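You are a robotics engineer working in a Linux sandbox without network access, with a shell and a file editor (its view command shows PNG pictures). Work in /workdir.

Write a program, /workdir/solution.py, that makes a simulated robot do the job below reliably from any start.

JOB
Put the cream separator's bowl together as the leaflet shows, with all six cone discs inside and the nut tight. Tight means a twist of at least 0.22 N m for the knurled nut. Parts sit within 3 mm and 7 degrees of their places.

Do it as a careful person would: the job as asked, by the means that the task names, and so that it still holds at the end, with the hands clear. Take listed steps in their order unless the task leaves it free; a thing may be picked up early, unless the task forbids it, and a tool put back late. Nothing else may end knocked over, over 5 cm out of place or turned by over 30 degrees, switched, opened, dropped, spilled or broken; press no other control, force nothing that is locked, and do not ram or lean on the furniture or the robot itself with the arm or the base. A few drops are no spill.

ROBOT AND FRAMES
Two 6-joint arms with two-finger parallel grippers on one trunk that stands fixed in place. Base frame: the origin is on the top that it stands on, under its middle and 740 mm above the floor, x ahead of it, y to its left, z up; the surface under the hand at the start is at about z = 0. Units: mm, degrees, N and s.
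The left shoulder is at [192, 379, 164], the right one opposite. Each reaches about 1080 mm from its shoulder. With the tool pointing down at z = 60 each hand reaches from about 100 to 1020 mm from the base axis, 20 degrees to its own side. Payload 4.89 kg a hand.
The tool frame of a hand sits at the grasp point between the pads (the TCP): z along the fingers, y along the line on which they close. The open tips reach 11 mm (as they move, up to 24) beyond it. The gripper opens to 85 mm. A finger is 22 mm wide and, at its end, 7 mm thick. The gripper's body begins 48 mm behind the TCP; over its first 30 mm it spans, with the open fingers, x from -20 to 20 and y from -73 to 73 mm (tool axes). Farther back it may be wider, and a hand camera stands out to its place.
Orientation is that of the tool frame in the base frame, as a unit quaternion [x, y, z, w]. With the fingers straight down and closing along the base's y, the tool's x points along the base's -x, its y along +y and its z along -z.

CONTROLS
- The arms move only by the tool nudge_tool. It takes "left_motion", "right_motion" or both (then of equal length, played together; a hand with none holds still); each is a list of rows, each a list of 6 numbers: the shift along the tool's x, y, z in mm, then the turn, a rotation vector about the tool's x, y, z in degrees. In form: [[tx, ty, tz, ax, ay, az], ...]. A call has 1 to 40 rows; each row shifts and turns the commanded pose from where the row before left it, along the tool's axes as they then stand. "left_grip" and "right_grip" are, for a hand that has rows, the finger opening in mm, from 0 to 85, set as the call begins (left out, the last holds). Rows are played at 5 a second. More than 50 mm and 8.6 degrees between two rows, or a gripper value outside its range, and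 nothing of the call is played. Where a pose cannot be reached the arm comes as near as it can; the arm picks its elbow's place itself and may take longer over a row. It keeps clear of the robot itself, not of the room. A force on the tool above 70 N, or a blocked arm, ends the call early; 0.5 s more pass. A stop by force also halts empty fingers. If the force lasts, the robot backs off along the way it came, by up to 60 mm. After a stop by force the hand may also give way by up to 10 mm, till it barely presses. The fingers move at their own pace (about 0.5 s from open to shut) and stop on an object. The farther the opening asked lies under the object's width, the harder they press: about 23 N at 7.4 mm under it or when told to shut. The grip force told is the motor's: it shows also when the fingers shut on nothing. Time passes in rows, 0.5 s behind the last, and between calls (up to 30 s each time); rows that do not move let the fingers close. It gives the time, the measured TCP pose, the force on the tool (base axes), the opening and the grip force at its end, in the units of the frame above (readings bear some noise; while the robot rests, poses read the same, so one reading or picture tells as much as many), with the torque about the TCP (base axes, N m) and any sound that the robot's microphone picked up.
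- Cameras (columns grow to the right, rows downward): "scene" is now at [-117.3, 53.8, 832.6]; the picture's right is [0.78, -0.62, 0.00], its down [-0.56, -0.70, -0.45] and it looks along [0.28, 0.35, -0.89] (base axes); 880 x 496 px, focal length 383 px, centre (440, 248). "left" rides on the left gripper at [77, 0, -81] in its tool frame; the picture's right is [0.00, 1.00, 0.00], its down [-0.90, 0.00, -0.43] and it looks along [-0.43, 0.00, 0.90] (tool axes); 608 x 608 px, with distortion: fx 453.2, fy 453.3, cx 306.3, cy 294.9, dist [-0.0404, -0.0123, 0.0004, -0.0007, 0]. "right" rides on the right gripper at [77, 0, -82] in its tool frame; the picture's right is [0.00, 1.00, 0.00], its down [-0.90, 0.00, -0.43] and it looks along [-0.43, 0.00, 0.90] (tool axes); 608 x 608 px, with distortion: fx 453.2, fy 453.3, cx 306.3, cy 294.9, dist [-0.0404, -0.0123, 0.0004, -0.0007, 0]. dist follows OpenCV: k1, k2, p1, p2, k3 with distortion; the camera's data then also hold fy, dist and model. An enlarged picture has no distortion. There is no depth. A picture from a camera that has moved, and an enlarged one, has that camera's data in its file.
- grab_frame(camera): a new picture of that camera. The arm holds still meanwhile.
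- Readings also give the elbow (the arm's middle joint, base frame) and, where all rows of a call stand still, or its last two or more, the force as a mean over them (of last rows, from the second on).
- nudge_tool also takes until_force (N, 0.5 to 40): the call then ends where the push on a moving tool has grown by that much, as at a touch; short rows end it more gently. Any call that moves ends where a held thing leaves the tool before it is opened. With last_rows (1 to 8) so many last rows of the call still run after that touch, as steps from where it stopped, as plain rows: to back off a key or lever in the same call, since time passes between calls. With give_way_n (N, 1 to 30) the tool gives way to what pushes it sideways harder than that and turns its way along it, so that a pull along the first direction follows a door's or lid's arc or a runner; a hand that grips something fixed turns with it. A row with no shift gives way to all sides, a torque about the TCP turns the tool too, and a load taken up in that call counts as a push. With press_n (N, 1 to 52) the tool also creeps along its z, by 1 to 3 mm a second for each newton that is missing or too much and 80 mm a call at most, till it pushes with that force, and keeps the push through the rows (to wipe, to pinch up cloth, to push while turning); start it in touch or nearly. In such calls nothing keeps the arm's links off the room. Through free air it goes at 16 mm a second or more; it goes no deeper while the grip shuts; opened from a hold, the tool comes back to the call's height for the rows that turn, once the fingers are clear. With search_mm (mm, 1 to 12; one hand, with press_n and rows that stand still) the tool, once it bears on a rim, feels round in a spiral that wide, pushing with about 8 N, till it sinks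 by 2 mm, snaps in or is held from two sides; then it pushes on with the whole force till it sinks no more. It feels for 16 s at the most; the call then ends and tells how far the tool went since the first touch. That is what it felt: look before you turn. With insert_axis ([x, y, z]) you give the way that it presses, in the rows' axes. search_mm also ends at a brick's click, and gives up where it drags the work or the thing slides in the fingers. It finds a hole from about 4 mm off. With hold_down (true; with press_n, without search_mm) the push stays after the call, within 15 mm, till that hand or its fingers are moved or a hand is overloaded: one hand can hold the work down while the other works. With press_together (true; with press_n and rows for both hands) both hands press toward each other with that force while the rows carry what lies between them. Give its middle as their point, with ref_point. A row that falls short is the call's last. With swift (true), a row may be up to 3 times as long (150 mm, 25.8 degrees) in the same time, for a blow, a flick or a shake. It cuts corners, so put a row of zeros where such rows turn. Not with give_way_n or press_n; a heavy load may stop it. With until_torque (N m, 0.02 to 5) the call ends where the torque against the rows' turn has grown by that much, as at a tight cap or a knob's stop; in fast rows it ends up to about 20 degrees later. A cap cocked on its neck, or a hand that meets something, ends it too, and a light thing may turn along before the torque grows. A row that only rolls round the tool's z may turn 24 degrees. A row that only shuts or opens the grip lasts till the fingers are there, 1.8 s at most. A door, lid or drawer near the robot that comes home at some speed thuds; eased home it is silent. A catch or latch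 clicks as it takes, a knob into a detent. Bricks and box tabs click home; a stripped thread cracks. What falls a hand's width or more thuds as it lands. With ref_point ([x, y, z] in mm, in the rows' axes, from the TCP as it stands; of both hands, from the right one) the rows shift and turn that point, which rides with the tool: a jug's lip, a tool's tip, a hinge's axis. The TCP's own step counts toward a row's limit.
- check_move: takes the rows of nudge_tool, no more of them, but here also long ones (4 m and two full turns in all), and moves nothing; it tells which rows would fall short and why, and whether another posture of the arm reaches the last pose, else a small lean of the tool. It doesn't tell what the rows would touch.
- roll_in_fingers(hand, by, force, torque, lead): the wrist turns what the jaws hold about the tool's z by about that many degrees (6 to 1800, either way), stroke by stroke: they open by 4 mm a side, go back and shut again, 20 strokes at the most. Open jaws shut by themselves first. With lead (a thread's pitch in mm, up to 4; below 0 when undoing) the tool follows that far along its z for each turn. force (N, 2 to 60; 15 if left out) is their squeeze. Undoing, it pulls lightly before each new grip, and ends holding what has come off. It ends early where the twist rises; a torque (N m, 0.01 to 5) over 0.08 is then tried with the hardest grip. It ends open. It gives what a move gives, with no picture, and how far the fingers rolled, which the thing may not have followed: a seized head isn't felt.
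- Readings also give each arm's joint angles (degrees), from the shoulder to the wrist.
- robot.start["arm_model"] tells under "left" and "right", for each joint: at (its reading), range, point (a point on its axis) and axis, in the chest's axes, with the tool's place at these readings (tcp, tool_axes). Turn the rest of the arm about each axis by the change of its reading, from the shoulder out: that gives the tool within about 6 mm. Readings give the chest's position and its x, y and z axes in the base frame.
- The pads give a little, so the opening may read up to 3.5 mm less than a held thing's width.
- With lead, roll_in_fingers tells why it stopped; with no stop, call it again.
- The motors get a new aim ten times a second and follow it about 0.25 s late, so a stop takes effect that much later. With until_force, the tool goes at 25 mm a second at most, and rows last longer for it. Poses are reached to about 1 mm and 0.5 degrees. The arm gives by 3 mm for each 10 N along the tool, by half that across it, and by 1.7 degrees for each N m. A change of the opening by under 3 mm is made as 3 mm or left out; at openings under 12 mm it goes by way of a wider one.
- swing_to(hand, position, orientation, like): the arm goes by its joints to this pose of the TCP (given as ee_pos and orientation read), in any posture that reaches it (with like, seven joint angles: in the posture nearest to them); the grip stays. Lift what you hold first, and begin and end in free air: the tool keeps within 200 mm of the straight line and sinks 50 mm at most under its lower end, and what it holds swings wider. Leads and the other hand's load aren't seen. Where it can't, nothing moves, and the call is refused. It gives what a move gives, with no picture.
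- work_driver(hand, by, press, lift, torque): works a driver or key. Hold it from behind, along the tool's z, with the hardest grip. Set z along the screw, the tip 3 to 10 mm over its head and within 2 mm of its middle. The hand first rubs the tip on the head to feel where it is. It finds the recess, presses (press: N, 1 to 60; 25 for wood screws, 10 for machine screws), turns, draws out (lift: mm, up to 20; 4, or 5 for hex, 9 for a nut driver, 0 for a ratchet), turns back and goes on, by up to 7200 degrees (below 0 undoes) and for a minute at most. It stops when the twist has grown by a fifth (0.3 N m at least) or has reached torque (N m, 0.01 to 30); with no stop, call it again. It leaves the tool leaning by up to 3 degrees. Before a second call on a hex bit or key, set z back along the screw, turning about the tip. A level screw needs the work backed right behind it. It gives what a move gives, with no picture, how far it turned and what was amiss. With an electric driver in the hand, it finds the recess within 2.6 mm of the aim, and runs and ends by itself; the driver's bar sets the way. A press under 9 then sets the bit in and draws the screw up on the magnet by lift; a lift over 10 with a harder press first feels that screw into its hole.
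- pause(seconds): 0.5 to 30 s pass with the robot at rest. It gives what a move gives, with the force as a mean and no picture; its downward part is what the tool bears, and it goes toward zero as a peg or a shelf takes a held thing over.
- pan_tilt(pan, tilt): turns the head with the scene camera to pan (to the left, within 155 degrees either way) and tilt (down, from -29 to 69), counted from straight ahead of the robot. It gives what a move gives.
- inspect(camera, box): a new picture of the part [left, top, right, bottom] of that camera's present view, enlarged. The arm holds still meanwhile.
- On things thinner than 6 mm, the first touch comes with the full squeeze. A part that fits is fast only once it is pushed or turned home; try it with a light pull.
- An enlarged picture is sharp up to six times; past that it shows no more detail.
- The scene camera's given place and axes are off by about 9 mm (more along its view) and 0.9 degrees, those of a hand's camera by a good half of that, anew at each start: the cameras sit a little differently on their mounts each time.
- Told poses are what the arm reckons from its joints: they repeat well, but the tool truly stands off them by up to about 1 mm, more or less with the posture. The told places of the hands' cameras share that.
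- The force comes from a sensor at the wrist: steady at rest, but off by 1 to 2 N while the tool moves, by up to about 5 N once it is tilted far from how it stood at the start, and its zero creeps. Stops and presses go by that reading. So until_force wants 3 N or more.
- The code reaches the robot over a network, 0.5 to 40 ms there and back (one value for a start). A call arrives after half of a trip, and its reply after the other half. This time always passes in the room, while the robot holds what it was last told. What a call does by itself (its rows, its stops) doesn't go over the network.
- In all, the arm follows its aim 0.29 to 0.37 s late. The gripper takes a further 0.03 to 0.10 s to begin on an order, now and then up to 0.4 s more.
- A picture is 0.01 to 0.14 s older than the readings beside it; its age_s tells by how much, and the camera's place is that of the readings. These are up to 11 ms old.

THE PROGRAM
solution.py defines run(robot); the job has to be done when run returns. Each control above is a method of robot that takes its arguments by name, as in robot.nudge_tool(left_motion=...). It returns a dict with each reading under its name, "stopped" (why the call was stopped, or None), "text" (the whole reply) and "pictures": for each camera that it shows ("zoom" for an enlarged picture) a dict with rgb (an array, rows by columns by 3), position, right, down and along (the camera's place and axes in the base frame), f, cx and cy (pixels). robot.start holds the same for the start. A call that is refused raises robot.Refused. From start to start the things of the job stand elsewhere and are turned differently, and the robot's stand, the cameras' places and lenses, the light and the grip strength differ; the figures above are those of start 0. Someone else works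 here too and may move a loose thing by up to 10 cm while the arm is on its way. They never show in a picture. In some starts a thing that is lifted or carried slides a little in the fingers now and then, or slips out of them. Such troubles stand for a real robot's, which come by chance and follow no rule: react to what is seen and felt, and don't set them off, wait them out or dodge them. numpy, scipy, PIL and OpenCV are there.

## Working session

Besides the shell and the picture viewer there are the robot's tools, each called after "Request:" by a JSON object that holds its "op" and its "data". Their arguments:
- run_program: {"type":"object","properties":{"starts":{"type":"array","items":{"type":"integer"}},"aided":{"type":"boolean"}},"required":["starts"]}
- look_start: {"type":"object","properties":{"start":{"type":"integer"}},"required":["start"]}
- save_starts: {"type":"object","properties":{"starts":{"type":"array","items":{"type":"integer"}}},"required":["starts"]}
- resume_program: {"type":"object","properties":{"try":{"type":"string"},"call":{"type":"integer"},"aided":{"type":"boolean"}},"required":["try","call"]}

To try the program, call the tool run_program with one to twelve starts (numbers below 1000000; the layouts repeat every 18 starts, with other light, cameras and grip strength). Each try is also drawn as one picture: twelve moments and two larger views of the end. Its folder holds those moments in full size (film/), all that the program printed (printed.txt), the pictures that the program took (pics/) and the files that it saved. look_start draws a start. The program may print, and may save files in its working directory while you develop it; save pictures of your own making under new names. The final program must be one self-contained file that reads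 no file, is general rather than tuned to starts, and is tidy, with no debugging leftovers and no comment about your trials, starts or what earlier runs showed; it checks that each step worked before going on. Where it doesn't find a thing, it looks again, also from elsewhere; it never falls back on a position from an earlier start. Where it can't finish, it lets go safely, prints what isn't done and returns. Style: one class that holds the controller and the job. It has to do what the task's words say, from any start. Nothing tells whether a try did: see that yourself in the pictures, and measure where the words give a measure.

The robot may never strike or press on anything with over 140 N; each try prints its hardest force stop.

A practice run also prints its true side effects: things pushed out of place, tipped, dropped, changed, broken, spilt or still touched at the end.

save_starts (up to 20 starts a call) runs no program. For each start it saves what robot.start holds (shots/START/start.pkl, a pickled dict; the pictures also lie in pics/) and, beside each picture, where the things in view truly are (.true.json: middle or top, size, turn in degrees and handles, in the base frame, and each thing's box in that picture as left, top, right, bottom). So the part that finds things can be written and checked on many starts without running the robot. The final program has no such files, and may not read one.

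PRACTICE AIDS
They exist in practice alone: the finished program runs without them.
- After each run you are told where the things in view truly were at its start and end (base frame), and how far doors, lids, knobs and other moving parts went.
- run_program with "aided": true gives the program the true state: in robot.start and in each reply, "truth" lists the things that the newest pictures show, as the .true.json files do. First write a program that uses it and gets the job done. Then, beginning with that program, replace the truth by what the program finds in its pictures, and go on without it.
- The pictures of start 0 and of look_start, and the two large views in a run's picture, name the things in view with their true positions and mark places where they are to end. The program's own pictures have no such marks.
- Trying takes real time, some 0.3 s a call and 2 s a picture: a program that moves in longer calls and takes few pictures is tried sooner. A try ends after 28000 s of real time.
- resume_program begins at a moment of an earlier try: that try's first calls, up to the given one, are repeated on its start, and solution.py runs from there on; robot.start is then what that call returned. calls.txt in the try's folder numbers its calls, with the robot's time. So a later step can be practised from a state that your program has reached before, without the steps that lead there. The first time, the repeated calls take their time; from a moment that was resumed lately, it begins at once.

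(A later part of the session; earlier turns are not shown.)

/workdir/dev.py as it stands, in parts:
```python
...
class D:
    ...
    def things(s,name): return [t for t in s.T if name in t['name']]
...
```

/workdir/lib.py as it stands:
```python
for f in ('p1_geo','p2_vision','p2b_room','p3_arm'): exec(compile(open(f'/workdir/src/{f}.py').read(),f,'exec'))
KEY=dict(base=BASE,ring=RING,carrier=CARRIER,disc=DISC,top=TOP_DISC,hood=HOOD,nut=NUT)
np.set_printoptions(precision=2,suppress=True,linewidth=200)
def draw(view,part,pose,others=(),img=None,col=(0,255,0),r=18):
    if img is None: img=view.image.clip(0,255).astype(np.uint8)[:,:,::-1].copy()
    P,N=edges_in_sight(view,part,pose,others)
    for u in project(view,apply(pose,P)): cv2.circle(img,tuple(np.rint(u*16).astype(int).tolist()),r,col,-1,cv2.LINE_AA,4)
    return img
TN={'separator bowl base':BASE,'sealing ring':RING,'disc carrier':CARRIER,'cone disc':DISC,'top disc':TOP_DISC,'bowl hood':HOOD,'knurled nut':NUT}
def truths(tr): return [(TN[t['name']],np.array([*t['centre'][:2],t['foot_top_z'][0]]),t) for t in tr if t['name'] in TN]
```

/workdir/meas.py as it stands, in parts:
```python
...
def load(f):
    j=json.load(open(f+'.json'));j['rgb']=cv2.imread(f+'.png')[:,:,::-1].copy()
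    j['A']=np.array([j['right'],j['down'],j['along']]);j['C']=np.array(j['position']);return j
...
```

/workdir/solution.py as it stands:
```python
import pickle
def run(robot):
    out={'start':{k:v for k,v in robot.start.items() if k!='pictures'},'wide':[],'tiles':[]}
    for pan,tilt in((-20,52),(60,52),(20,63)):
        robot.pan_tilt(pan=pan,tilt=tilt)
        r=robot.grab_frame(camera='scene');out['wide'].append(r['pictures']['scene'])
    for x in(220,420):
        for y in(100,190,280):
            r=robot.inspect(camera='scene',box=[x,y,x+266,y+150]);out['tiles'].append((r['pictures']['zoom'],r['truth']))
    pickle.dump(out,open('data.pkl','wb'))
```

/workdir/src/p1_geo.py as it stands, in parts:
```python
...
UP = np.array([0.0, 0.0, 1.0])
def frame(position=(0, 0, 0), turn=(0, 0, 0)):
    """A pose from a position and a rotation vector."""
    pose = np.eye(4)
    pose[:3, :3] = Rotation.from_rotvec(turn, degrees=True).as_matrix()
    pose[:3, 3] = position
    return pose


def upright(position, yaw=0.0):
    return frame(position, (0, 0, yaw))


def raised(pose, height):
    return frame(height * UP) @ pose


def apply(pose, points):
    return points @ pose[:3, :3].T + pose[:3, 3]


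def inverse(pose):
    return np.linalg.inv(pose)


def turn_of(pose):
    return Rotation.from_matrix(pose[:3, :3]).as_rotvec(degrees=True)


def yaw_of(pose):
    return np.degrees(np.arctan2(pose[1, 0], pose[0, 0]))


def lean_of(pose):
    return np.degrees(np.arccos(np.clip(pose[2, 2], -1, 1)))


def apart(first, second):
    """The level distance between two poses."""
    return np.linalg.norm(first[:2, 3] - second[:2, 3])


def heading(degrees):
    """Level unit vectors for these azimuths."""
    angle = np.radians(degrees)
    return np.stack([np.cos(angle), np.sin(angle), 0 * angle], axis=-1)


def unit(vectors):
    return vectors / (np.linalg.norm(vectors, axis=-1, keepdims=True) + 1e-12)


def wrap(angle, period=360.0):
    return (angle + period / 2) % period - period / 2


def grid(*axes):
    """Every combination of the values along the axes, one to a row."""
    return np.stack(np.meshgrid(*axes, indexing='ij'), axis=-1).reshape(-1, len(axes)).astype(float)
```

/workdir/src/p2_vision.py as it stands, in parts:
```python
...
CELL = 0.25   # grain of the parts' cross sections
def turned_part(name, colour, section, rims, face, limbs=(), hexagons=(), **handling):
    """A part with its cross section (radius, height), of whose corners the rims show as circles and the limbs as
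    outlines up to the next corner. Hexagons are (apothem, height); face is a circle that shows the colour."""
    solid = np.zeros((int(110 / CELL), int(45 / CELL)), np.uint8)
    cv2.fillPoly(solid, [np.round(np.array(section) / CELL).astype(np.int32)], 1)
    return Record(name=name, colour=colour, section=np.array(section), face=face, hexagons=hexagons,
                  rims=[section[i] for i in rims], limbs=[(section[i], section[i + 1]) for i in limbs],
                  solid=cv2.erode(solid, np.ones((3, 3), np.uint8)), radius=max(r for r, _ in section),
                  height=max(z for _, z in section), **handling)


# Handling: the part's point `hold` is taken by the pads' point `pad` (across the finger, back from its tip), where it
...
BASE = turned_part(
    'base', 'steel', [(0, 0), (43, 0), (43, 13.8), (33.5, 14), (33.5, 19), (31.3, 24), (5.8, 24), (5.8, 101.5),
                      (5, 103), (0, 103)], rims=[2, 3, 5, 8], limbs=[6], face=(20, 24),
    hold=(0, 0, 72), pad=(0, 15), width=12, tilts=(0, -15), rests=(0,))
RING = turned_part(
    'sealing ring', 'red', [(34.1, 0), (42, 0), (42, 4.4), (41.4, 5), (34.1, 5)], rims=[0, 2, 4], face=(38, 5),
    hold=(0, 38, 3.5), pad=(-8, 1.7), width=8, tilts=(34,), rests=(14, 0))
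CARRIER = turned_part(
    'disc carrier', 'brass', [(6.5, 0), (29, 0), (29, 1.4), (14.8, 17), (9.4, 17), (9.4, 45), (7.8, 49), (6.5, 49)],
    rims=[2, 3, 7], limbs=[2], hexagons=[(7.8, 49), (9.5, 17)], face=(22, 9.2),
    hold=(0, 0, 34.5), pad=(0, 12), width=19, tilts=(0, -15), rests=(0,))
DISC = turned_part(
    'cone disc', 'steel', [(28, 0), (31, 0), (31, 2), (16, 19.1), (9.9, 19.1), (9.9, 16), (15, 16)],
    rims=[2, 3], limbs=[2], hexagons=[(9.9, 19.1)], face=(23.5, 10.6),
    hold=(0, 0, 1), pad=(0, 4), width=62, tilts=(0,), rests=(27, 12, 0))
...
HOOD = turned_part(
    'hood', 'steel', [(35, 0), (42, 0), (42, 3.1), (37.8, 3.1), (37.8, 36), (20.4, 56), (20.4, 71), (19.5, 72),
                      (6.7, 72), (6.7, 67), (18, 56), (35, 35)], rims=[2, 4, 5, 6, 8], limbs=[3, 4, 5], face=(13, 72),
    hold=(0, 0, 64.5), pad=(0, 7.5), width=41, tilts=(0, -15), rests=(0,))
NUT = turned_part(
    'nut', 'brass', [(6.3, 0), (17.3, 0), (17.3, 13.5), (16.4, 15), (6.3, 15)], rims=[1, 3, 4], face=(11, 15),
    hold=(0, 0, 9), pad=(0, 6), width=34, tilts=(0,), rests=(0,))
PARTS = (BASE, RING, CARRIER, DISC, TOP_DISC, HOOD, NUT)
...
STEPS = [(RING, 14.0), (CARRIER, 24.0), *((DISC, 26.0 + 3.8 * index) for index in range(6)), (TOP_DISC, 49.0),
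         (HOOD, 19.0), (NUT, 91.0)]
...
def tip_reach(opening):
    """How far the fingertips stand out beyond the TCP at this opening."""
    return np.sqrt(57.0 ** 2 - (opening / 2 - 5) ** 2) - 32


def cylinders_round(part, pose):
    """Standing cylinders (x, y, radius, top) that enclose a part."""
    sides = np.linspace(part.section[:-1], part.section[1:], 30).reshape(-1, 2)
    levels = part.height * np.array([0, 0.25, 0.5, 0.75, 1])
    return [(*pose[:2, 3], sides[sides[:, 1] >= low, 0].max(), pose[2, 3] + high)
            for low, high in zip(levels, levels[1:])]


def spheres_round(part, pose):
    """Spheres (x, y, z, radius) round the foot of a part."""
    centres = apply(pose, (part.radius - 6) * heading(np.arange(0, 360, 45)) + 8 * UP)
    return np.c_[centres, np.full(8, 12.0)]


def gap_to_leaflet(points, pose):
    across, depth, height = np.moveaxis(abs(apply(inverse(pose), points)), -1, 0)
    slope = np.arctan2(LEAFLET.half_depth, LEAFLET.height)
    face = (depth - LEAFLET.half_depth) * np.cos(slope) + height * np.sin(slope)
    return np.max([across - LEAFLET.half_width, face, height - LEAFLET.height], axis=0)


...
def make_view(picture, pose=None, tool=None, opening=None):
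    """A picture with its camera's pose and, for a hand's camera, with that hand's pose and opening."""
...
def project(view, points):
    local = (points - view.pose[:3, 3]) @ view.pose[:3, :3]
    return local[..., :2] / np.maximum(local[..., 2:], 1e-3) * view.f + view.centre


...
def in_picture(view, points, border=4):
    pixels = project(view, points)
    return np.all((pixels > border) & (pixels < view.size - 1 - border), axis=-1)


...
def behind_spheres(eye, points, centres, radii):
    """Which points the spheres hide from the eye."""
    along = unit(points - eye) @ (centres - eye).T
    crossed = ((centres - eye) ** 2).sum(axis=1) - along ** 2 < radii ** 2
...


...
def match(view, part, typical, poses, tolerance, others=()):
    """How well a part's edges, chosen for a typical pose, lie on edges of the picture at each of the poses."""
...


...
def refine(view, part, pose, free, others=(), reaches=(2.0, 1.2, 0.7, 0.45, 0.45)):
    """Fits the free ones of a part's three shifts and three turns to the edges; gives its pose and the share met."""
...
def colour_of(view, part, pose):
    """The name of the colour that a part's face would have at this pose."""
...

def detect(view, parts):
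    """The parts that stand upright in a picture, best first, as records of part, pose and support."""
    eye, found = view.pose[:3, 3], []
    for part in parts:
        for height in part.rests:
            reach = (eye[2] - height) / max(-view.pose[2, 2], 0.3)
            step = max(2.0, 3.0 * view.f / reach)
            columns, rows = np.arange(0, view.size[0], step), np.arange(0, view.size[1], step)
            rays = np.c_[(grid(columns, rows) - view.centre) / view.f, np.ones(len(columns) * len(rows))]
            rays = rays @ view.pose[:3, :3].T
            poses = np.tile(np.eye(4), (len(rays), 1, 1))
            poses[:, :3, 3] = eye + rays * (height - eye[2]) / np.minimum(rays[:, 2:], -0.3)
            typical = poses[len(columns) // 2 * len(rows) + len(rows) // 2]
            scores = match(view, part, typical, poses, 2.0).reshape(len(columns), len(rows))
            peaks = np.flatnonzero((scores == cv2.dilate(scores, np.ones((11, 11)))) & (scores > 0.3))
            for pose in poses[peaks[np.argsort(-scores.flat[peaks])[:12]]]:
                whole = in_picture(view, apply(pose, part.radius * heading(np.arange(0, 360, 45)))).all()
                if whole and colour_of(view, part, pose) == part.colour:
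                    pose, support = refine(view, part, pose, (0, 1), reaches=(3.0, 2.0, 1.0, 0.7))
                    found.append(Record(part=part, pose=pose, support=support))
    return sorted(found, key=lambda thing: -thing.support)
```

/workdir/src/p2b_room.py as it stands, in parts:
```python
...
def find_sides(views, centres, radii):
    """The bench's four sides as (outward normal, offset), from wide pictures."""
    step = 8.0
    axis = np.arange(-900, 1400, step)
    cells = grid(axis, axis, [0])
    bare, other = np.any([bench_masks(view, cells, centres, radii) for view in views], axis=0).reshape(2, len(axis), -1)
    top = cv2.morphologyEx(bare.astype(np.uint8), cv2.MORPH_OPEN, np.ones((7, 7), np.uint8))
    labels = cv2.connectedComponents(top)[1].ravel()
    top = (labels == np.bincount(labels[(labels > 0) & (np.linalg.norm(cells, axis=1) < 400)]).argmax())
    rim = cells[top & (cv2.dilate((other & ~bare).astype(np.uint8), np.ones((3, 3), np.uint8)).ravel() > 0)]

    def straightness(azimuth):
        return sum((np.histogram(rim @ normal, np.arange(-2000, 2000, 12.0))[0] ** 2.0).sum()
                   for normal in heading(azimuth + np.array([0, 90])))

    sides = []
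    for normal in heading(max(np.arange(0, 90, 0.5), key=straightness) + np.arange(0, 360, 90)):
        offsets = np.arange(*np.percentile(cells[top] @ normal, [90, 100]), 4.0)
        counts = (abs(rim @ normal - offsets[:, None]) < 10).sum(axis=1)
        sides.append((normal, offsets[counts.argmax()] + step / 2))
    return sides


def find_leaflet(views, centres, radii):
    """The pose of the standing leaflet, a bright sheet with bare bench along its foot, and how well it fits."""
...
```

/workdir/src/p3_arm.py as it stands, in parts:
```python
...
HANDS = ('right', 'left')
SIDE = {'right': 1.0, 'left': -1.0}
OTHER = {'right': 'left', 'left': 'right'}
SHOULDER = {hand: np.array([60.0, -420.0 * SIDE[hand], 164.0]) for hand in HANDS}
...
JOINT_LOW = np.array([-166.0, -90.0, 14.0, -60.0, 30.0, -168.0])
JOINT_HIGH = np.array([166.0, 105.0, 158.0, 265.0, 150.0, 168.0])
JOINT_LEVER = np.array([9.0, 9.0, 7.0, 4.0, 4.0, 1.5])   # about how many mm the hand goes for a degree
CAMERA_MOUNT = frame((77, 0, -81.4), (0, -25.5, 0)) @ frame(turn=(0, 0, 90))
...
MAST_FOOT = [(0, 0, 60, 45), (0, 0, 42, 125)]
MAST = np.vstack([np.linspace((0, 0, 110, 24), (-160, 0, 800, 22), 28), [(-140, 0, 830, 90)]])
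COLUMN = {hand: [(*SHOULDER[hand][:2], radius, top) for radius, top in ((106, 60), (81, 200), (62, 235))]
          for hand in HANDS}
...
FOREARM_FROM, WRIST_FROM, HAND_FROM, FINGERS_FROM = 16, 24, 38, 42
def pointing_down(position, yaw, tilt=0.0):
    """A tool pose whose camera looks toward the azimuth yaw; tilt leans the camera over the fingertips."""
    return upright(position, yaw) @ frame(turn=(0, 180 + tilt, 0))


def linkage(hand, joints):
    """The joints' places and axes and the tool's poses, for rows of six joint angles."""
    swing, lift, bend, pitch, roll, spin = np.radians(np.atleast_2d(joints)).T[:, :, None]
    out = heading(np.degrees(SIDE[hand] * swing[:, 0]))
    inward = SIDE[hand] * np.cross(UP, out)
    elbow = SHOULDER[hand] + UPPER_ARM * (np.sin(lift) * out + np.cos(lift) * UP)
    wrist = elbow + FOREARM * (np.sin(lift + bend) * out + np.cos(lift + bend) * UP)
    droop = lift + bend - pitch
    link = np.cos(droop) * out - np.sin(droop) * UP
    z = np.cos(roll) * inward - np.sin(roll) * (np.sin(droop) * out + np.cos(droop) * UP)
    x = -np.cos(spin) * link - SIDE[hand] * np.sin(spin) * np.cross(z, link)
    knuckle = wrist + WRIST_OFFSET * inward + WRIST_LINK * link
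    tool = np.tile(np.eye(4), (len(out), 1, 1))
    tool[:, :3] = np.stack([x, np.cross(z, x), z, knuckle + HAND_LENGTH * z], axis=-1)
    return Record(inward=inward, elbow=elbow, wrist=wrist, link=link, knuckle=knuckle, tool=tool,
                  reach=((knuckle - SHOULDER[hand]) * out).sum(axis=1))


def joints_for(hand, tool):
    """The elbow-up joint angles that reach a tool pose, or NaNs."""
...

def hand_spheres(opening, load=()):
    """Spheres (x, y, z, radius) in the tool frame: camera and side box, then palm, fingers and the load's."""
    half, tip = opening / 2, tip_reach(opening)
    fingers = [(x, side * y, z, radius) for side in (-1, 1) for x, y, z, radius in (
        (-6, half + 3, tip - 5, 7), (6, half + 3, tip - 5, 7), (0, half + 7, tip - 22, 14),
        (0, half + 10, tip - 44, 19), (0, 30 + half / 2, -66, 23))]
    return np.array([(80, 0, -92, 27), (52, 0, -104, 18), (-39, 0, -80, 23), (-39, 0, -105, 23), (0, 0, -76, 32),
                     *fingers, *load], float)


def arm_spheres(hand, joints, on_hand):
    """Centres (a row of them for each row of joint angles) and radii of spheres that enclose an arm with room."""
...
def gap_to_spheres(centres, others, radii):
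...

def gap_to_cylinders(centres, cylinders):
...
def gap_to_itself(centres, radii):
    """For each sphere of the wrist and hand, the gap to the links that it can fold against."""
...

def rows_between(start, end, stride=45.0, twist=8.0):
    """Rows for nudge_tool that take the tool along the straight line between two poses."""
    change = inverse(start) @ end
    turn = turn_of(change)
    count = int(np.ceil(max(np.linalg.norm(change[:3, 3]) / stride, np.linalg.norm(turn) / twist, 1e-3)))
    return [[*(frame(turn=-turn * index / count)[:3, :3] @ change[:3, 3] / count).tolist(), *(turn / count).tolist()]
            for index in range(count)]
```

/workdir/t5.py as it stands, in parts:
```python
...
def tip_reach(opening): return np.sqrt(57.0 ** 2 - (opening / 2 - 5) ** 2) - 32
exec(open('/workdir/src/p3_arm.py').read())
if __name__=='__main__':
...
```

```bash
cd /workdir && python3 - <<'EOF'
import re
s=open('src/p2_vision.py').read()
s=s.replace('''    cv2.fillPoly(solid, [np.round(np.array(section) / CELL).astype(np.int32)], 1)
    return Record(name=name, colour=colour, section=np.array(section), face=face, hexagons=hexagons,
                  rims=[section[i] for i in rims], limbs=[(section[i], section[i + 1]) for i in limbs],
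                  solid=cv2.erode(solid, np.ones((3, 3), np.uint8)), radius=max(r for r, _ in section),
                  height=max(z for _, z in section), **handling)
''','''    cv2.fillPoly(solid, [np.round(np.array(section) / CELL).astype(np.int32)], 1)
    radius, height = np.max(section, axis=0)
    bulk = [(np.nonzero(solid[int(low / CELL):])[1].max() * CELL, low + height / 4) for low in height * np.arange(4) / 4]
    return Record(name=name, colour=colour, face=face, hexagons=hexagons, radius=radius, height=height, bulk=bulk,
                  rims=[section[i] for i in rims], limbs=[(section[i], section[i + 1]) for i in limbs],
                  solid=cv2.erode(solid, np.ones((3, 3), np.uint8)), **handling)
''')
s=s.replace("hold=(0, 0, 72), pad=(0, 15), width=12, tilts=(0, -15), rests=(0,))","hold=(0, 0, 94), pad=(0, 9), width=12, tilts=(0, -15, -25), rests=(0,))")
s=s.replace('''def cylinders_round(part, pose):
    """Standing cylinders (x, y, radius, top) that enclose a part."""
    sides = np.linspace(part.section[:-1], part.section[1:], 30).reshape(-1, 2)
    levels = part.height * np.array([0, 0.25, 0.5, 0.75, 1])
    return [(*pose[:2, 3], sides[sides[:, 1] >= low, 0].max(), pose[2, 3] + high)
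            for low, high in zip(levels, levels[1:])]
''','''def bowl_after(count):
    """The base with the parts of the first steps on it, as one part."""
    bowl = Record(**vars(BASE))
    for part, foot in STEPS[:count]:
        bowl.rims = bowl.rims + [(r, z + foot) for r, z in part.rims]
        bowl.limbs = bowl.limbs + [((r0, z0 + foot), (r1, z1 + foot)) for (r0, z0), (r1, z1) in part.limbs]
        bowl.bulk = bowl.bulk + [(r, top + foot) for r, top in part.bulk]
        bowl.solid = bowl.solid | np.roll(part.solid, round(foot / CELL), axis=0)
        if part in (RING, HOOD):
            bowl.colour, bowl.face = part.colour, (part.face[0], part.face[1] + foot)
        if part is CARRIER:
            bowl.hexagons = [(apothem, z + foot) for apothem, z in part.hexagons]
    return bowl


def spindle_of(bowl):
    """The bowl with no edges but those of its spindle."""
    return Record(**{**vars(bowl), 'rims': BASE.rims[-1:], 'limbs': BASE.limbs, 'hexagons': ()})


def cylinders_round(part, pose):
    """Standing cylinders (x, y, radius, top) that enclose a part."""
    return [(*pose[:2, 3], radius, pose[2, 3] + top) for radius, top in part.bulk]
''')
s=s.replace("        if part in (RING, HOOD):","        if part is RING or part is HOOD:")
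i=s.index('def detect(')
s=s[:i]+'''def likeness(view, part, pose, others=()):
    return match(view, part, pose, pose[None], 0.6, others)[0]


def detect(view, parts):
    """The parts that may stand upright in a picture, best first, as records of part, pose and score."""
    eye, found = view.pose[:3, 3], []
    for part in parts:
        extent = np.vstack([part.radius * heading(np.arange(0, 360, 45)), part.height * UP])
        for height in part.rests:
            reach = (eye[2] - height) / max(-view.pose[2, 2], 0.3)
            step = max(2.0, 3.0 * view.f / reach)
            columns, rows = np.arange(0, view.size[0], step), np.arange(0, view.size[1], step)
            rays = np.c_[(grid(columns, rows) - view.centre) / view.f, np.ones(len(columns) * len(rows))]
            rays = rays @ view.pose[:3, :3].T
            poses = np.tile(np.eye(4), (len(rays), 1, 1))
            poses[:, :3, 3] = eye + rays * (height - eye[2]) / np.minimum(rays[:, 2:], -0.3)
            typical = poses[len(columns) // 2 * len(rows) + len(rows) // 2]
            scores = match(view, part, typical, poses, 2.0).reshape(len(columns), len(rows))
            peaks = np.flatnonzero((scores == cv2.dilate(scores, np.ones((11, 11)))) & (scores > 0.35))
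            for pose in poses[peaks[np.argsort(-scores.flat[peaks])[:10]]]:
                if in_picture(view, apply(pose, extent)).all() and colour_of(view, part, pose) == part.colour:
                    pose = refine(view, part, pose, (0, 1), reaches=(3.0, 2.0, 1.0, 0.7))[0]
                    doubt = 0.0 if height == part.rests[0] else 0.06
                    found.append(Record(part=part, pose=pose, score=likeness(view, part, pose) - doubt))
    return sorted(found, key=lambda thing: -thing.score)


'''
open('src/p2_vision.py','w').write(s)
s=open('src/p2b_room.py').read()
s=s.replace("sides.append((normal, offsets[counts.argmax()] + step / 2))","sides.append((normal, offsets[counts.argmax()] + step / 2, counts.max()))")
open('src/p2b_room.py','w').write(s)
EOF
cat > t9.py <<'EOF'
from lib import *
import pickle,glob,time
for f in sorted(glob.glob('runs/01[78]_*/data.pkl'),key=lambda f:int(f.split('start')[1][:3])%18):
    d=pickle.load(open(f,'rb'));s=int(f.split('start')[1][:3])
    sp=[arm_spheres(h,np.delete(d['start'][h+'_joint angles'],2),hand_spheres(85)) for h in HANDS]
    C=np.vstack([sp[0][0][0],sp[1][0][0],MAST[:,:3]]);R=np.r_[sp[0][1],sp[1][1],MAST[:,3]]
    views=[make_view(p) for p in d['wide']]
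    S=find_sides(views,C,R)
    print(s%18,[(round(np.degrees(np.arctan2(n[1],n[0]))),round(o),int(c),round(o-max(n@SHOULDER[h] for h in HANDS))) for n,o,c in S])
EOF
python3 t9.py; grep -h -i "stopped\|left the" runs/00[89]_*/printed.txt runs/010_*/printed.txt | cut -c60-260 | sort | uniq -c | sort -rn | head -8
```

```text
0 [(44, 1175, 63, 838), (134, 325, 43, 67), (-136, 167, 23, -84), (-45, 540, 104, 199)]
1 [(46, 1118, 100, 777), (136, 312, 69, 60), (-135, -6, 8, -263), (-44, 542, 68, 205)]
2 [(0, 832, 59, 772), (90, 768, 23, 348), (180, 40, 91, 100), (-90, 696, 56, 276)]
3 [(0, 776, 57, 716), (90, 560, 18, 140), (180, 48, 77, 108), (-90, 576, 67, 156)]
4 [(46, 1126, 41, 785), (136, 316, 33, 64), (-135, 28, 5, -229), (-44, 542, 59, 204)]
5 [(45, 1134, 84, 794), (135, 314, 34, 59), (-135, 19, 4, -235), (-45, 571, 57, 232)]
6 [(46, 1121, 76, 779), (136, 299, 56, 47), (-135, 185, 8, -72), (-44, 553, 101, 216)]
7 [(45, 1132, 64, 792), (135, 302, 42, 47), (-135, 193, 23, -61), (-45, 561, 76, 221)]
8 [(46, 1063, 58, 722), (136, 301, 31, 49), (-135, 13, 10, -244), (-44, 535, 74, 198)]
9 [(44, 1177, 89, 839), (134, 337, 66, 79), (-136, -4, 9, -255), (-45, 558, 83, 216)]
10 [(1, 812, 64, 744), (91, 770, 42, 351), (-179, 52, 91, 105), (-89, 400, 18, -21)]
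11 [(47, 1131, 43, 783), (137, 310, 31, 68), (-133, 36, 5, -230), (-43, 565, 72, 235)]
12 [(44, 1115, 104, 778), (134, 311, 36, 54), (-136, 12, 8, -239), (-45, 540, 48, 199)]
13 [(0, 784, 54, 724), (90, 872, 34, 452), (180, 64, 97, 124), (-90, 552, 59, 132)]
14 [(46, 1119, 97, 777), (136, 305, 76, 54), (-135, 180, 13, -77), (-44, 542, 96, 205)]
15 [(44, 1004, 27, 669), (134, 312, 41, 51), (-136, 13, 7, -236), (-46, 553, 58, 209)]
16 [(46, 1159, 53, 813), (136, 286, 39, 40), (-134, 210, 7, -53), (-44, 585, 87, 253)]
17 [(44, 1078, 62, 741), (134, 308, 40, 51), (-136, 186, 14, -66), (-45, 558, 91, 217)]
      1 ] [ 0.08 -0.09 -0.19] F[-0.2, 0.1, -0.5] T[0.06, -0.06, 0.03] w60.5 g31.8 stop=stopped in row 15 (right hand): the force on the tool changed by as much as was asked; the commanded pose now lies on the 
      1 0.08 0.14 0.2 ] F[0.0, -0.3, -2.3] T[0.02, -0.02, -0.01] w41.9 g33.4 stop=stopped in row 19 (right hand): the force on the tool changed by as much as was asked; the commanded pose now lies on the row's
      1 0.08 -0.41 -0.03] F[-0.3, -0.3, 1.4] T[-0.01, -0.01, 0.01] w60.5 g33.7 stop=stopped in row 15 (right hand): the force on the tool changed by as much as was asked; the commanded pose now lies on the row
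      1 -0.43 -0.16 -0.39] F[0.1, 0.3, 0.9] T[-0.01, 0.0, 0.03] w0.0 g27.7 stop=stopped in row 8 (right hand): the force on the tool changed by as much as was asked; the commanded pose now lies on the row's li
      1 -0.22 -0.29  0.  ] F[-0.4, -0.3, 0.9] T[-0.01, -0.02, 0.03] w61.6 g33.4 stop=stopped in row 15 (right hand): the force on the tool changed by as much as was asked; the commanded pose now lies on the ro
      1  [0.16 0.03 0.05] F[-0.1, -0.5, 0.9] T[0.05, 0.0, 0.02] w33.1 g33.7 stop=stopped in row 4 (right hand): the force on the tool changed by as much as was asked; the commanded pose now lies on the row's l
      1  [ 0.31 -0.2   0.18] F[0.5, 0.6, 0.0] T[-0.07, 0.07, 0.01] w59.9 g33.5 stop=stopped in row 15 (right hand): the force on the tool changed by as much as was asked; the commanded pose now lies on the row
      1  [ 0.11 -0.57  0.  ] F[0.2, -0.1, -2.2] T[0.03, 0.01, -0.01] w41.9 g33.3 stop=stopped in row 17 (right hand): the force on the tool changed by as much as was asked; the commanded pose now lies on the r
```

```bash
cd /workdir && python3 - <<'EOF'
s=open('src/p2b_room.py').read()
s=s.replace('''"""The bench's four sides as (outward normal, offset), from wide pictures."""''','''"""The bench's four sides, from wide pictures: each one's outward normal, its offset and whether it is a wall."""''')
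s=s.replace('''        sides.append((normal, offsets[counts.argmax()] + step / 2, counts.max()))
''','''        offset, robot = offsets[counts.argmax()] + step / 2, max(normal @ place for place in SHOULDER.values())
        sides.append(Record(normal=normal, offset=max(offset, robot + 70),
                            wall=counts.max() >= 30 and offset > robot + 165))
''')
open('src/p2b_room.py','w').write(s)
s=open('src/p3_arm.py').read()
s=s.replace('''def linkage(hand, joints):''','''def grip_on(part, yaw, tilt):
    """The tool's pose in the frame of a part that it holds."""
    across, back = part.pad
    return upright((0, 0, 0), yaw) @ pointing_down(part.hold, 0, tilt) @ frame((-across, 0, back - tip_reach(part.width)))


def linkage(hand, joints):''')
s=s.replace('''def hand_spheres(opening, load=()):''','''def within_limits(joints):
    return np.all((joints > JOINT_LOW) & (joints < JOINT_HIGH), axis=-1)


def postures_between(start, end, stride=14.0):
    """Joint angles along the straight way between two postures, about a stride of the hand apart."""
    return np.linspace(start, end, 2 + int(np.linalg.norm((end - start) * JOINT_LEVER) / stride))


def stations_of(hand):
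    """Postures to travel by and to wait in: with the hand down in front of the robot, or drawn up over its column."""
    places = np.random.default_rng(0).uniform((-50, -420, 170), (700, 700, 400), (700, 3))
    down = [joints_for(hand, pointing_down(place, 0)) for place in places if np.hypot(*place[:2]) < 720]
    drawn_up = [(swing, lift, bend, lift + bend, 90, 0) for swing in range(-160, 161, 16)
                for lift, bend in ((-12, 30), (-30, 90))]
    stations = np.vstack([down, drawn_up]) * [1, 1, 1, 1, 1, 0]
    return stations[within_limits(stations) & (linkage(hand, np.nan_to_num(stations)).reach > 120)]


def hand_spheres(opening, load=()):''')
s=s.replace('''def rows_between(start, end, stride=45.0, twist=8.0):''','''def gap_to_wall(centres, side):
    """The gap to a wall, to the shelf that it may carry and, for wrist and hand, to that shelf's brackets."""
    out, height = side.offset - centres @ side.normal, centres[..., 2]
    brackets = 0.57 * out - 0.82 * (height - 540)
    brackets[:, :WRIST_FROM] = 1e3
    return np.minimum(out - 45, np.maximum(out - 260, np.minimum(705 - height, brackets)))


def rows_between(start, end, stride=45.0, twist=8.0):''')
open('src/p3_arm.py','w').write(s)
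EOF
cat > src/p4_job.py <<'EOF'
# ------------------------------------------------------------------------------------------------------- the job

HEAD_POSES = ((-20, 52), (60, 52), (20, 63))
TILE = np.array([266, 150])   # the part of the head's view that is enlarged at a time
SURE = 0.62                   # the score from which a match counts as a part
CARRY = 126.0                 # the height of a held part's foot over the spindle's foot
STAND_OFF = 57.0              # how far past the spindle the hand goes, so that its camera sees both spindle and load
PALM_LIMIT = 58.0             # the lowest TCP at which the palm clears the spindle
PITCH = 2.0
TIGHT = 0.29                  # N m, with room for the sensor's noise over the 0.22 that are asked


class BowlAssembler:
    """The controller and the job. A step that goes wrong raises RuntimeError, and is then tried again."""

    def __init__(self, robot):
        self.robot = robot
        self.reading = robot.start
        self.aim = {hand: self.tool(hand) for hand in HANDS}
        self.grip = {hand: 85.0 for hand in HANDS}
        self.stations = {hand: stations_of(hand) for hand in HANDS}
        self.mounts = {}        # the calibrated pose of a hand's camera in its tool frame
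        self.hand = 'right'     # the hand at work
        self.load = None        # what that hand holds, with its pose in the tool frame
        self.things = []        # what stands on the bench, the bowl included
        self.fixtures = []      # cylinders round the stands that parts wait on
        self.sides, self.leaflet, self.head_views = [], None, []
        self.done = 0           # how many of the steps are done
        self.bowl_shape = BASE
        self.lost_at = None

    # ----- readings and moves

    def call(self, control, **arguments):
        try:
            reply = getattr(self.robot, control)(**arguments)
        except self.robot.Refused as refusal:
            raise RuntimeError(f'{control} was refused: {refusal}') from refusal
        self.reading = {**self.reading, **reply}
        return reply

    def tool(self, hand):
        pose = frame(self.reading[f'{hand}_ee_pos'])
        pose[:3, :3] = Rotation.from_quat(self.reading[f'{hand}_orientation']).as_matrix()
        return pose

    def joints(self, hand):
        return np.delete(self.reading[f'{hand}_joint angles'], 2)

    def opening(self, hand):
        return self.reading[f'{hand}_gripper_width']

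    def nudge(self, hand, poses, **options):
        """Takes the tool through the poses, and gives the reason if it was stopped on the way."""
        rows = [row for leg in zip([self.aim[hand], *poses], poses) for row in rows_between(*leg)]
        stopped = None
        while rows and not stopped:
            motion = {f'{hand}_motion': rows[:40], f'{hand}_grip': self.grip[hand]}
            stopped, rows = self.call('nudge_tool', **motion, **options)['stopped'], rows[40:]
        miss = inverse(poses[-1]) @ self.tool(hand)
        if stopped or np.linalg.norm(miss[:3, 3]) > 2.5 or np.linalg.norm(turn_of(miss)) > 2.5:
            self.aim[hand] = self.tool(hand)
        else:
            self.aim[hand] = poses[-1] @ frame(0.3 * miss[:3, 3], 0.3 * turn_of(miss))
        if self.load and hand == self.hand and self.opening(hand) < self.load.part.width / 2:
            name, self.lost_at, self.load = self.load.part.name, self.tool(hand), None
            raise RuntimeError(f'the {name} slipped out of the fingers')
        return stopped

    def move(self, hand, *poses):
        """Goes through free air by the poses and comes to rest at the last."""
        stopped = self.nudge(hand, [*poses, poses[-1], poses[-1]])
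        if stopped or np.linalg.norm(self.tool(hand)[:3, 3] - poses[-1][:3, 3]) > 5:
            raise RuntimeError(f'the {hand} hand did not arrive: {stopped or "it fell short"}')

    def lower(self, hand, pose, force=5.0):
        """Goes gently to a pose or till the tool meets something, and gives how far above the pose it ended."""
        self.nudge(hand, [pose], until_force=force)
        return self.tool(hand)[2, 3] - pose[2, 3]

    def set_fingers(self, hand, opening):
        self.grip[hand] = float(opening)
        self.nudge(hand, [self.aim[hand]] * 3)

    # ----- the room as the arms meet it

    def on_hand(self, hand):
        carrying = self.load and hand == self.hand
        return hand_spheres(self.opening(hand), spheres_round(self.load.part, self.load.pose) if carrying else ())

    def spheres(self, *hands):
        """Centres and radii of the spheres round these arms as they stand."""
        arms = [arm_spheres(hand, self.joints(hand), self.on_hand(hand)) for hand in hands]
        return np.vstack([centres[0] for centres, _ in arms]), np.concatenate([radii for _, radii in arms])

    def cylinders(self):
        standing = [cylinder for thing in self.things for cylinder in cylinders_round(thing.part, thing.pose)]
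        return np.array(standing + self.fixtures).reshape(-1, 4)

    def gaps(self, hand, joints, on_hand, target=None):
        """For each posture and sphere of an arm, the room that is left; the other arm is taken to make way.
        At a target the margin round the parts is small, and the fingers may touch what stands there."""
        centres, radii = arm_spheres(hand, joints, on_hand)
        cylinders = self.cylinders()
        parts = np.minimum(gap_to_cylinders(centres, cylinders), centres[..., 2]) - 20
        if target is not None:
            fingers = centres[:, FINGERS_FROM:]
            others = cylinders[np.linalg.norm(cylinders[:, :2] - target[:2, 3], axis=1) > 12]
            parts[:, FOREARM_FROM:] += 16
            parts[:, FINGERS_FROM:] = gap_to_cylinders(fingers, others) - 2
        column = gap_to_cylinders(centres, COLUMN[hand]) - 25
        column[:, :WRIST_FROM - 4] = 1e3
        body = np.minimum(gap_to_spheres(centres, MAST[:, :3], MAST[:, 3]),
                          gap_to_cylinders(centres, MAST_FOOT + COLUMN[OTHER[hand]])) - 6
        walls = [gap_to_wall(centres, side) for side in self.sides if side.wall]
        leaflet = gap_to_leaflet(centres, self.leaflet) - 32
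        return np.min([parts, column, body, leaflet, gap_to_itself(centres, radii), *walls], axis=0) - radii

    def rate(self, hand, options, on_hand, target=None):
        """How good each list of tool poses is for a hand: roomy and near, or -inf where one isn't clear."""
        joints = np.array([[joints_for(hand, tool) for tool in tools] for tools in options])
        valid = within_limits(joints).all(axis=1)
        room = np.full(len(options), -1.0)
        if valid.any():
            room[valid] = self.gaps(hand, joints[valid].reshape(-1, 6), on_hand, target).reshape(valid.sum(), -1).min(1)
        way = np.linalg.norm((joints[:, 0] - self.joints(hand)) * JOINT_LEVER, axis=1)
        return np.where(room > 0, np.minimum(room, 25) - way / 60, -np.inf)

    def on_bench(self, points, margin):
        return np.all([points @ side.normal < side.offset - margin for side in self.sides], axis=0)

    def clear_stations(self, hand):
        stations = self.stations[hand]
        places = linkage(hand, stations).tool[:, :3, 3]
        stations = stations[self.on_bench(places, 110) | (places[:, 2] > 450)]
        return stations[self.gaps(hand, stations, self.on_hand(hand)).min(axis=1) > 0]

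    # ----- planning

    def plan(self, hand, goal, shun_other):
        """Postures that lead an arm to the goal, or None. Where an end is cramped, it only may not get more so."""
        on_hand, other = self.on_hand(hand), self.spheres(OTHER[hand])

        def room(joints):
            gaps = self.gaps(hand, joints, on_hand)
            centres, radii = arm_spheres(hand, joints, on_hand)
            return np.minimum(gaps, gap_to_spheres(centres, *other) - radii - 15) if shun_other else gaps

        def clear(first, second):
            return (room(postures_between(nodes[first], nodes[second])) >= least).all()

        nodes = np.array([self.joints(hand), goal])
        least = room(nodes).min(axis=0).clip(None, 0) - 2
        if clear(0, 1):
            return nodes
        stations = self.clear_stations(hand)
        stations[:, 5] = np.interp(np.random.default_rng(0).uniform(-0.5, 1.5, len(stations)), (0, 1), nodes[:, 5])
        stations[::4, 5] = np.random.default_rng(1).uniform(-160, 160, len(stations[::4]))
        lifted = [joints_for(hand, raised(tool, rise)) for tool in linkage(hand, nodes).tool for rise in (40, 90, 160)]
        stations = np.vstack([stations, lifted])
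        stations = stations[within_limits(stations)]
        nodes = np.vstack([nodes, stations[(room(stations) >= least).all(axis=1)]])
        costs = cdist(nodes * JOINT_LEVER, nodes * JOINT_LEVER) ** 1.5
        checked = set()
        for _ in range(1200):
            before = dijkstra(costs, indices=1, return_predecessors=True)[1]
            path = [0]
            while path[-1] not in (1, -9999):
                path.append(before[path[-1]])
            if path[-1] != 1:
                return None
            for leg in sorted(set(zip(path, path[1:])) - checked):
                checked.add(leg)
                if not clear(*leg):
                    costs[leg] = costs[leg[::-1]] = 0
            if all(costs[leg] for leg in zip(path, path[1:])):
                corners = [0]
                while corners[-1] != 1:
                    corners.append(next(node for node in path[::-1] if clear(corners[-1], node)))
                return nodes[corners]
        return None

    def follow(self, hand, corners, last=None):
        """Takes an arm along planned postures; last is the exact pose to end at."""
        poses = []
        for start, end in zip(corners, corners[1:]):
            if linkage(hand, postures_between(start, end)).reach.min() > 90:
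                tools = linkage(hand, postures_between(start, end, 40.0)).tool
                poses += [*tools[1:], tools[-1]]
                continue
            if poses:
                self.move(hand, *poses)
            self.swing(hand, postures_between(start, end, 110.0)[1:])
            poses = [self.aim[hand]]
        self.move(hand, *poses[:-2], poses[-1] if last is None else last)

    def swing(self, hand, postures):
        """Goes joint by joint, which rows cannot do where the wrist passes over the arm's own column."""
        arm = linkage(hand, postures)
        for joints, tool in zip(postures[abs(arm.reach) > 40], arm.tool[abs(arm.reach) > 40]):
            reply = self.call('swing_to', hand=hand, position=tool[:3, 3].tolist(), like=np.insert(joints, 2, 0).tolist(),
                              orientation=Rotation.from_matrix(tool[:3, :3]).as_quat().tolist())
            self.aim[hand] = self.tool(hand)
            if reply['stopped']:
                raise RuntimeError(f'the {hand} arm was stopped: {reply["stopped"]}')

    def make_way(self, hand, postures):
        """Parks the other arm clear of these postures of the hand's arm, and tells whether it is clear."""
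        other = OTHER[hand]
        centres, radii = arm_spheres(hand, postures, self.on_hand(hand))
        swept = centres.reshape(-1, 3), np.tile(radii, len(postures))

        def room(joints):
            own_centres, own_radii = arm_spheres(other, joints, self.on_hand(other))
            return (gap_to_spheres(own_centres, *swept) - own_radii).min(axis=1)

        if room(self.joints(other))[0] > 25:
            return True
        stations = self.clear_stations(other)
        rooms = room(stations)
        scores = rooms.clip(None, 160) - np.linalg.norm((stations - self.joints(other)) * JOINT_LEVER, axis=1) / 20
        for index in [index for index in np.argsort(-scores) if rooms[index] > 25][:4]:
            path = self.plan(other, stations[index], shun_other=True)
            if path is not None:
                self.follow(other, path)
                return True
        return False

    def travel(self, hand, tool, onward=()):
        """Takes a hand to a pose round all that is in the way, with room for it to go on to further poses."""
        goals = np.array([joints_for(hand, pose) for pose in (tool, *onward)])
        if not np.isfinite(goals).all():
            raise RuntimeError(f'the {hand} hand cannot reach there')
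        path = self.plan(hand, goals[0], shun_other=False)
        if path is not None:
            swept = [postures_between(start, end, 50.0) for start, end in zip(path, path[1:])]
            if not self.make_way(hand, np.vstack([*swept, goals])):
                path = self.plan(hand, goals[0], shun_other=True) if self.make_way(hand, goals) else None
        if path is None:
            raise RuntimeError(f'no clear way for the {hand} hand')
        self.follow(hand, path, tool)

    # ----- looking

    def look(self, hand):
        picture = self.call('inspect', camera=hand, box=[0, 0, 608, 608])['pictures']['zoom']
        tool = self.tool(hand)
        return make_view(picture, tool @ self.mounts.get(hand, CAMERA_MOUNT), tool, self.opening(hand))

    def turn_head(self, pan, tilt):
        if not np.allclose(self.reading['head pan, tilt'], (pan, tilt), atol=1):
            self.call('pan_tilt', pan=pan, tilt=tilt)

    def survey(self):
        """Finds the bench's sides and the leaflet."""
        for pan, tilt in HEAD_POSES:
            self.turn_head(pan, tilt)
            self.head_views.append(make_view(self.call('grab_frame', camera='scene')['pictures']['scene']))
        centres, radii = self.spheres(*HANDS)
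        robot = np.vstack([centres, MAST[:-1, :3]]), np.r_[radii, MAST[:-1, 3]]
        self.sides = find_sides(self.head_views, *robot)
        self.leaflet = find_leaflet(self.head_views, *robot)[0]

    def all_of(self, part):
        return [thing for thing in self.things if thing.part is part]

    def forget(self, thing):
        self.things = [other for other in self.things if other is not thing]

    @property
    def bowl(self):
        return next(iter(self.all_of(self.bowl_shape)), None)

    def expected(self, part):
        """How many of a part should stand on the bench."""
        parts = [self.bowl_shape] + [part for part, _ in STEPS[self.done:]]
        return sum(other is part for other in parts) - bool(self.load and self.load.part is part)

    def missing(self):
        return [part for part in (self.bowl_shape, *PARTS[1:]) if len(self.all_of(part)) < self.expected(part)]

    def hidden(self, eye, points, hands):
        """Which points the leaflet, the robot's body or these arms hide from an eye."""
        rays = points[:, None] + (eye - points)[:, None] * np.linspace(0, 0.6, 30)[:, None]
        hidden = (gap_to_leaflet(rays, self.leaflet) < 0).any(axis=1)
        if hands:
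            centres, radii = self.spheres(*hands)
            columns = [(x, y, top - 50, radius) for hand in HANDS for x, y, radius, top in COLUMN[hand]]
            body = np.vstack([MAST[:-4], columns, np.c_[centres, radii]])
            hidden |= behind_spheres(eye, points, body[:, :3], body[:, 3])
        return hidden

    def take_note(self, view):
        """Adds the parts that a picture shows to those known, keeping the best matches of each kind."""
        shapes = [part for part in (self.bowl_shape, *PARTS[1:]) if self.expected(part)]
        seen = [thing for thing in detect(view, shapes) if thing.score > SURE
                and not self.hidden(view.pose[:3, 3], thing.pose[None, :3, 3], ())[0]]
        candidates, self.things = sorted(self.things + seen, key=lambda thing: -thing.score), []
        for thing in candidates:
            free = all(apart(thing.pose, other.pose) > 0.75 * (thing.part.radius + other.part.radius)
                       for other in self.things)
            if free and len(self.all_of(thing.part)) < self.expected(thing.part):
                self.things.append(thing)
        for thing in self.things:
            x, y, height = thing.pose[:3, 3]
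            if height > 8 and all(np.hypot(x - other[0], y - other[1]) > 30 for other in self.fixtures):
                self.fixtures += [(x, y, 62, 13)] + [(x, y, 14, 47)] * (thing.part is DISC)

    def search(self):
        """Looks with the head, and then with the hands, until every part is accounted for."""
        cells = grid(np.arange(-150, 760, 25), np.arange(-520, 720, 25), [25])
        cells = cells[self.on_bench(cells, -150) & (gap_to_leaflet(cells, self.leaflet) > 0)]
        cells = cells[gap_to_cylinders(cells, MAST_FOOT + COLUMN['left'] + COLUMN['right']) > 0]
        unseen = {'head': np.ones(len(cells)), 'hand': np.ones(len(cells))}
        looks = {'head': 0, 'hand': 0}
        while self.missing():
            if looks['hand'] > 8:
                raise RuntimeError(f'the {self.missing()[0].name} is nowhere to be seen')
            places = [thing.pose[:3, 3] for thing in self.things] or [(250, 0, 0)]
            middle = np.mean(places, axis=0) if self.lost_at is None else self.lost_at[:3, 3] * [1, 1, 0]
            likely = np.exp(-np.linalg.norm(cells - middle, axis=1) / (220 if self.lost_at is None else 60))
            likely *= gap_to_cylinders(cells - 25 * UP, [c for t in self.things for c in cylinders_round(t.part, t.pose)]) > 8
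            gain, head, box, shown = self.best_tile(cells, likely * unseen['head'])
            if gain > 0.12 * likely @ unseen['hand'] and looks['head'] < 9 + 3 * looks['hand']:
                self.turn_head(*head)
                view, eye = make_view(self.call('inspect', camera='scene', box=box)['pictures']['zoom']), 'head'
            else:
                (view, shown), eye = self.look_from_elsewhere(cells, likely * unseen['hand']), 'hand'
            looks[eye] += 1
            unseen['head'][shown] *= 0.03
            unseen['hand'][shown] *= 0.1
            self.take_note(view)
        self.lost_at = None

    def best_tile(self, cells, weights):
        """The part of the head's view that shows the most weight: gain, head pose, box and the cells shown."""
        tiles = []
        for head, view in zip(HEAD_POSES, self.head_views):
            clear = ~self.hidden(view.pose[:3, 3], cells, HANDS)
            corners = grid(*(np.linspace(0, room, 1 + int(room / 20)).round() for room in view.size - TILE))
            within = project(view, cells) - corners[:, None]
            shown = np.all((within > 26) & (within < TILE - 26), axis=2) & clear
            best = (shown @ weights).argmax()
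            box = np.r_[corners[best], corners[best] + TILE].astype(int).tolist()
            tiles.append((shown[best] @ weights, head, box, shown[best]))
        return max(tiles, key=lambda tile: tile[0])

    def look_from_elsewhere(self, cells, weights):
        """Takes a hand's camera to where it sees the most weight, and gives its view and the cells shown.
        While the tall spindle's place is unknown, the arm whose shoulder may sweep over it stays still."""
        hands = sorted(HANDS, key=lambda hand: weights @ (np.linalg.norm(cells - SHOULDER[hand], axis=1) < 300))
        options = []
        for hand in hands if self.bowl else hands[:1]:
            stations = self.clear_stations(hand)
            stations[:, 5] = np.random.default_rng(0).uniform(-160, 160, len(stations))
            stations = stations[self.gaps(hand, stations, self.on_hand(hand)).min(axis=1) > 0]
            if not self.bowl:
                centres, radii = arm_spheres(hand, stations, self.on_hand(hand))
                stations = stations[(gap_to_spheres(centres, *self.spheres(OTHER[hand])) - radii).min(axis=1) > 40]
            for tool in linkage(hand, stations).tool:
                camera = tool @ CAMERA_MOUNT
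                x, y, depth = apply(inverse(camera), cells).T
                shown = (abs(x) < 0.5 * depth) & (y > -0.5 * depth) & (y < 0.25 * depth) & (depth < 520)
                shown[shown] = ~self.hidden(camera[:3, 3], cells[shown], [OTHER[hand]])
                options.append((shown @ weights * (1.0 if hand == self.hand else 0.5), hand, tool, shown))
        _, hand, tool, shown = max(options, key=lambda option: option[0])
        self.travel(hand, tool)
        return self.look(hand), shown

    def locate(self, view, thing):
        """Corrects a thing's pose from a hand's view of it, and forgets it if it isn't there."""
        part, others = thing.part, [other for other in self.things if other is not thing]
        guesses = [found.pose for found in detect(view, [part])[:12] if apart(found.pose, thing.pose) < 130
                   and all(apart(found.pose, other.pose) > 40 for other in others)]
        for guess in guesses[:3]:
            pose = fit(view, part, guess, (3, 3, 6, 10, 10), pivot=part.height / 2 * UP)[0]
            rest = min(part.rests, key=lambda height: abs(height - pose[2, 3]))
            if lean_of(pose) < 4 and abs(pose[2, 3] - rest) < 3:
                pose = fit(view, part, upright((*pose[:2, 3], rest), yaw_of(pose)), (1, 1, 0, 0, 0))[0]
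            if likeness(view, part, pose) > SURE:
                thing.pose, thing.score = pose, 2.0
                return
        self.forget(thing)
        self.lost_at = thing.pose
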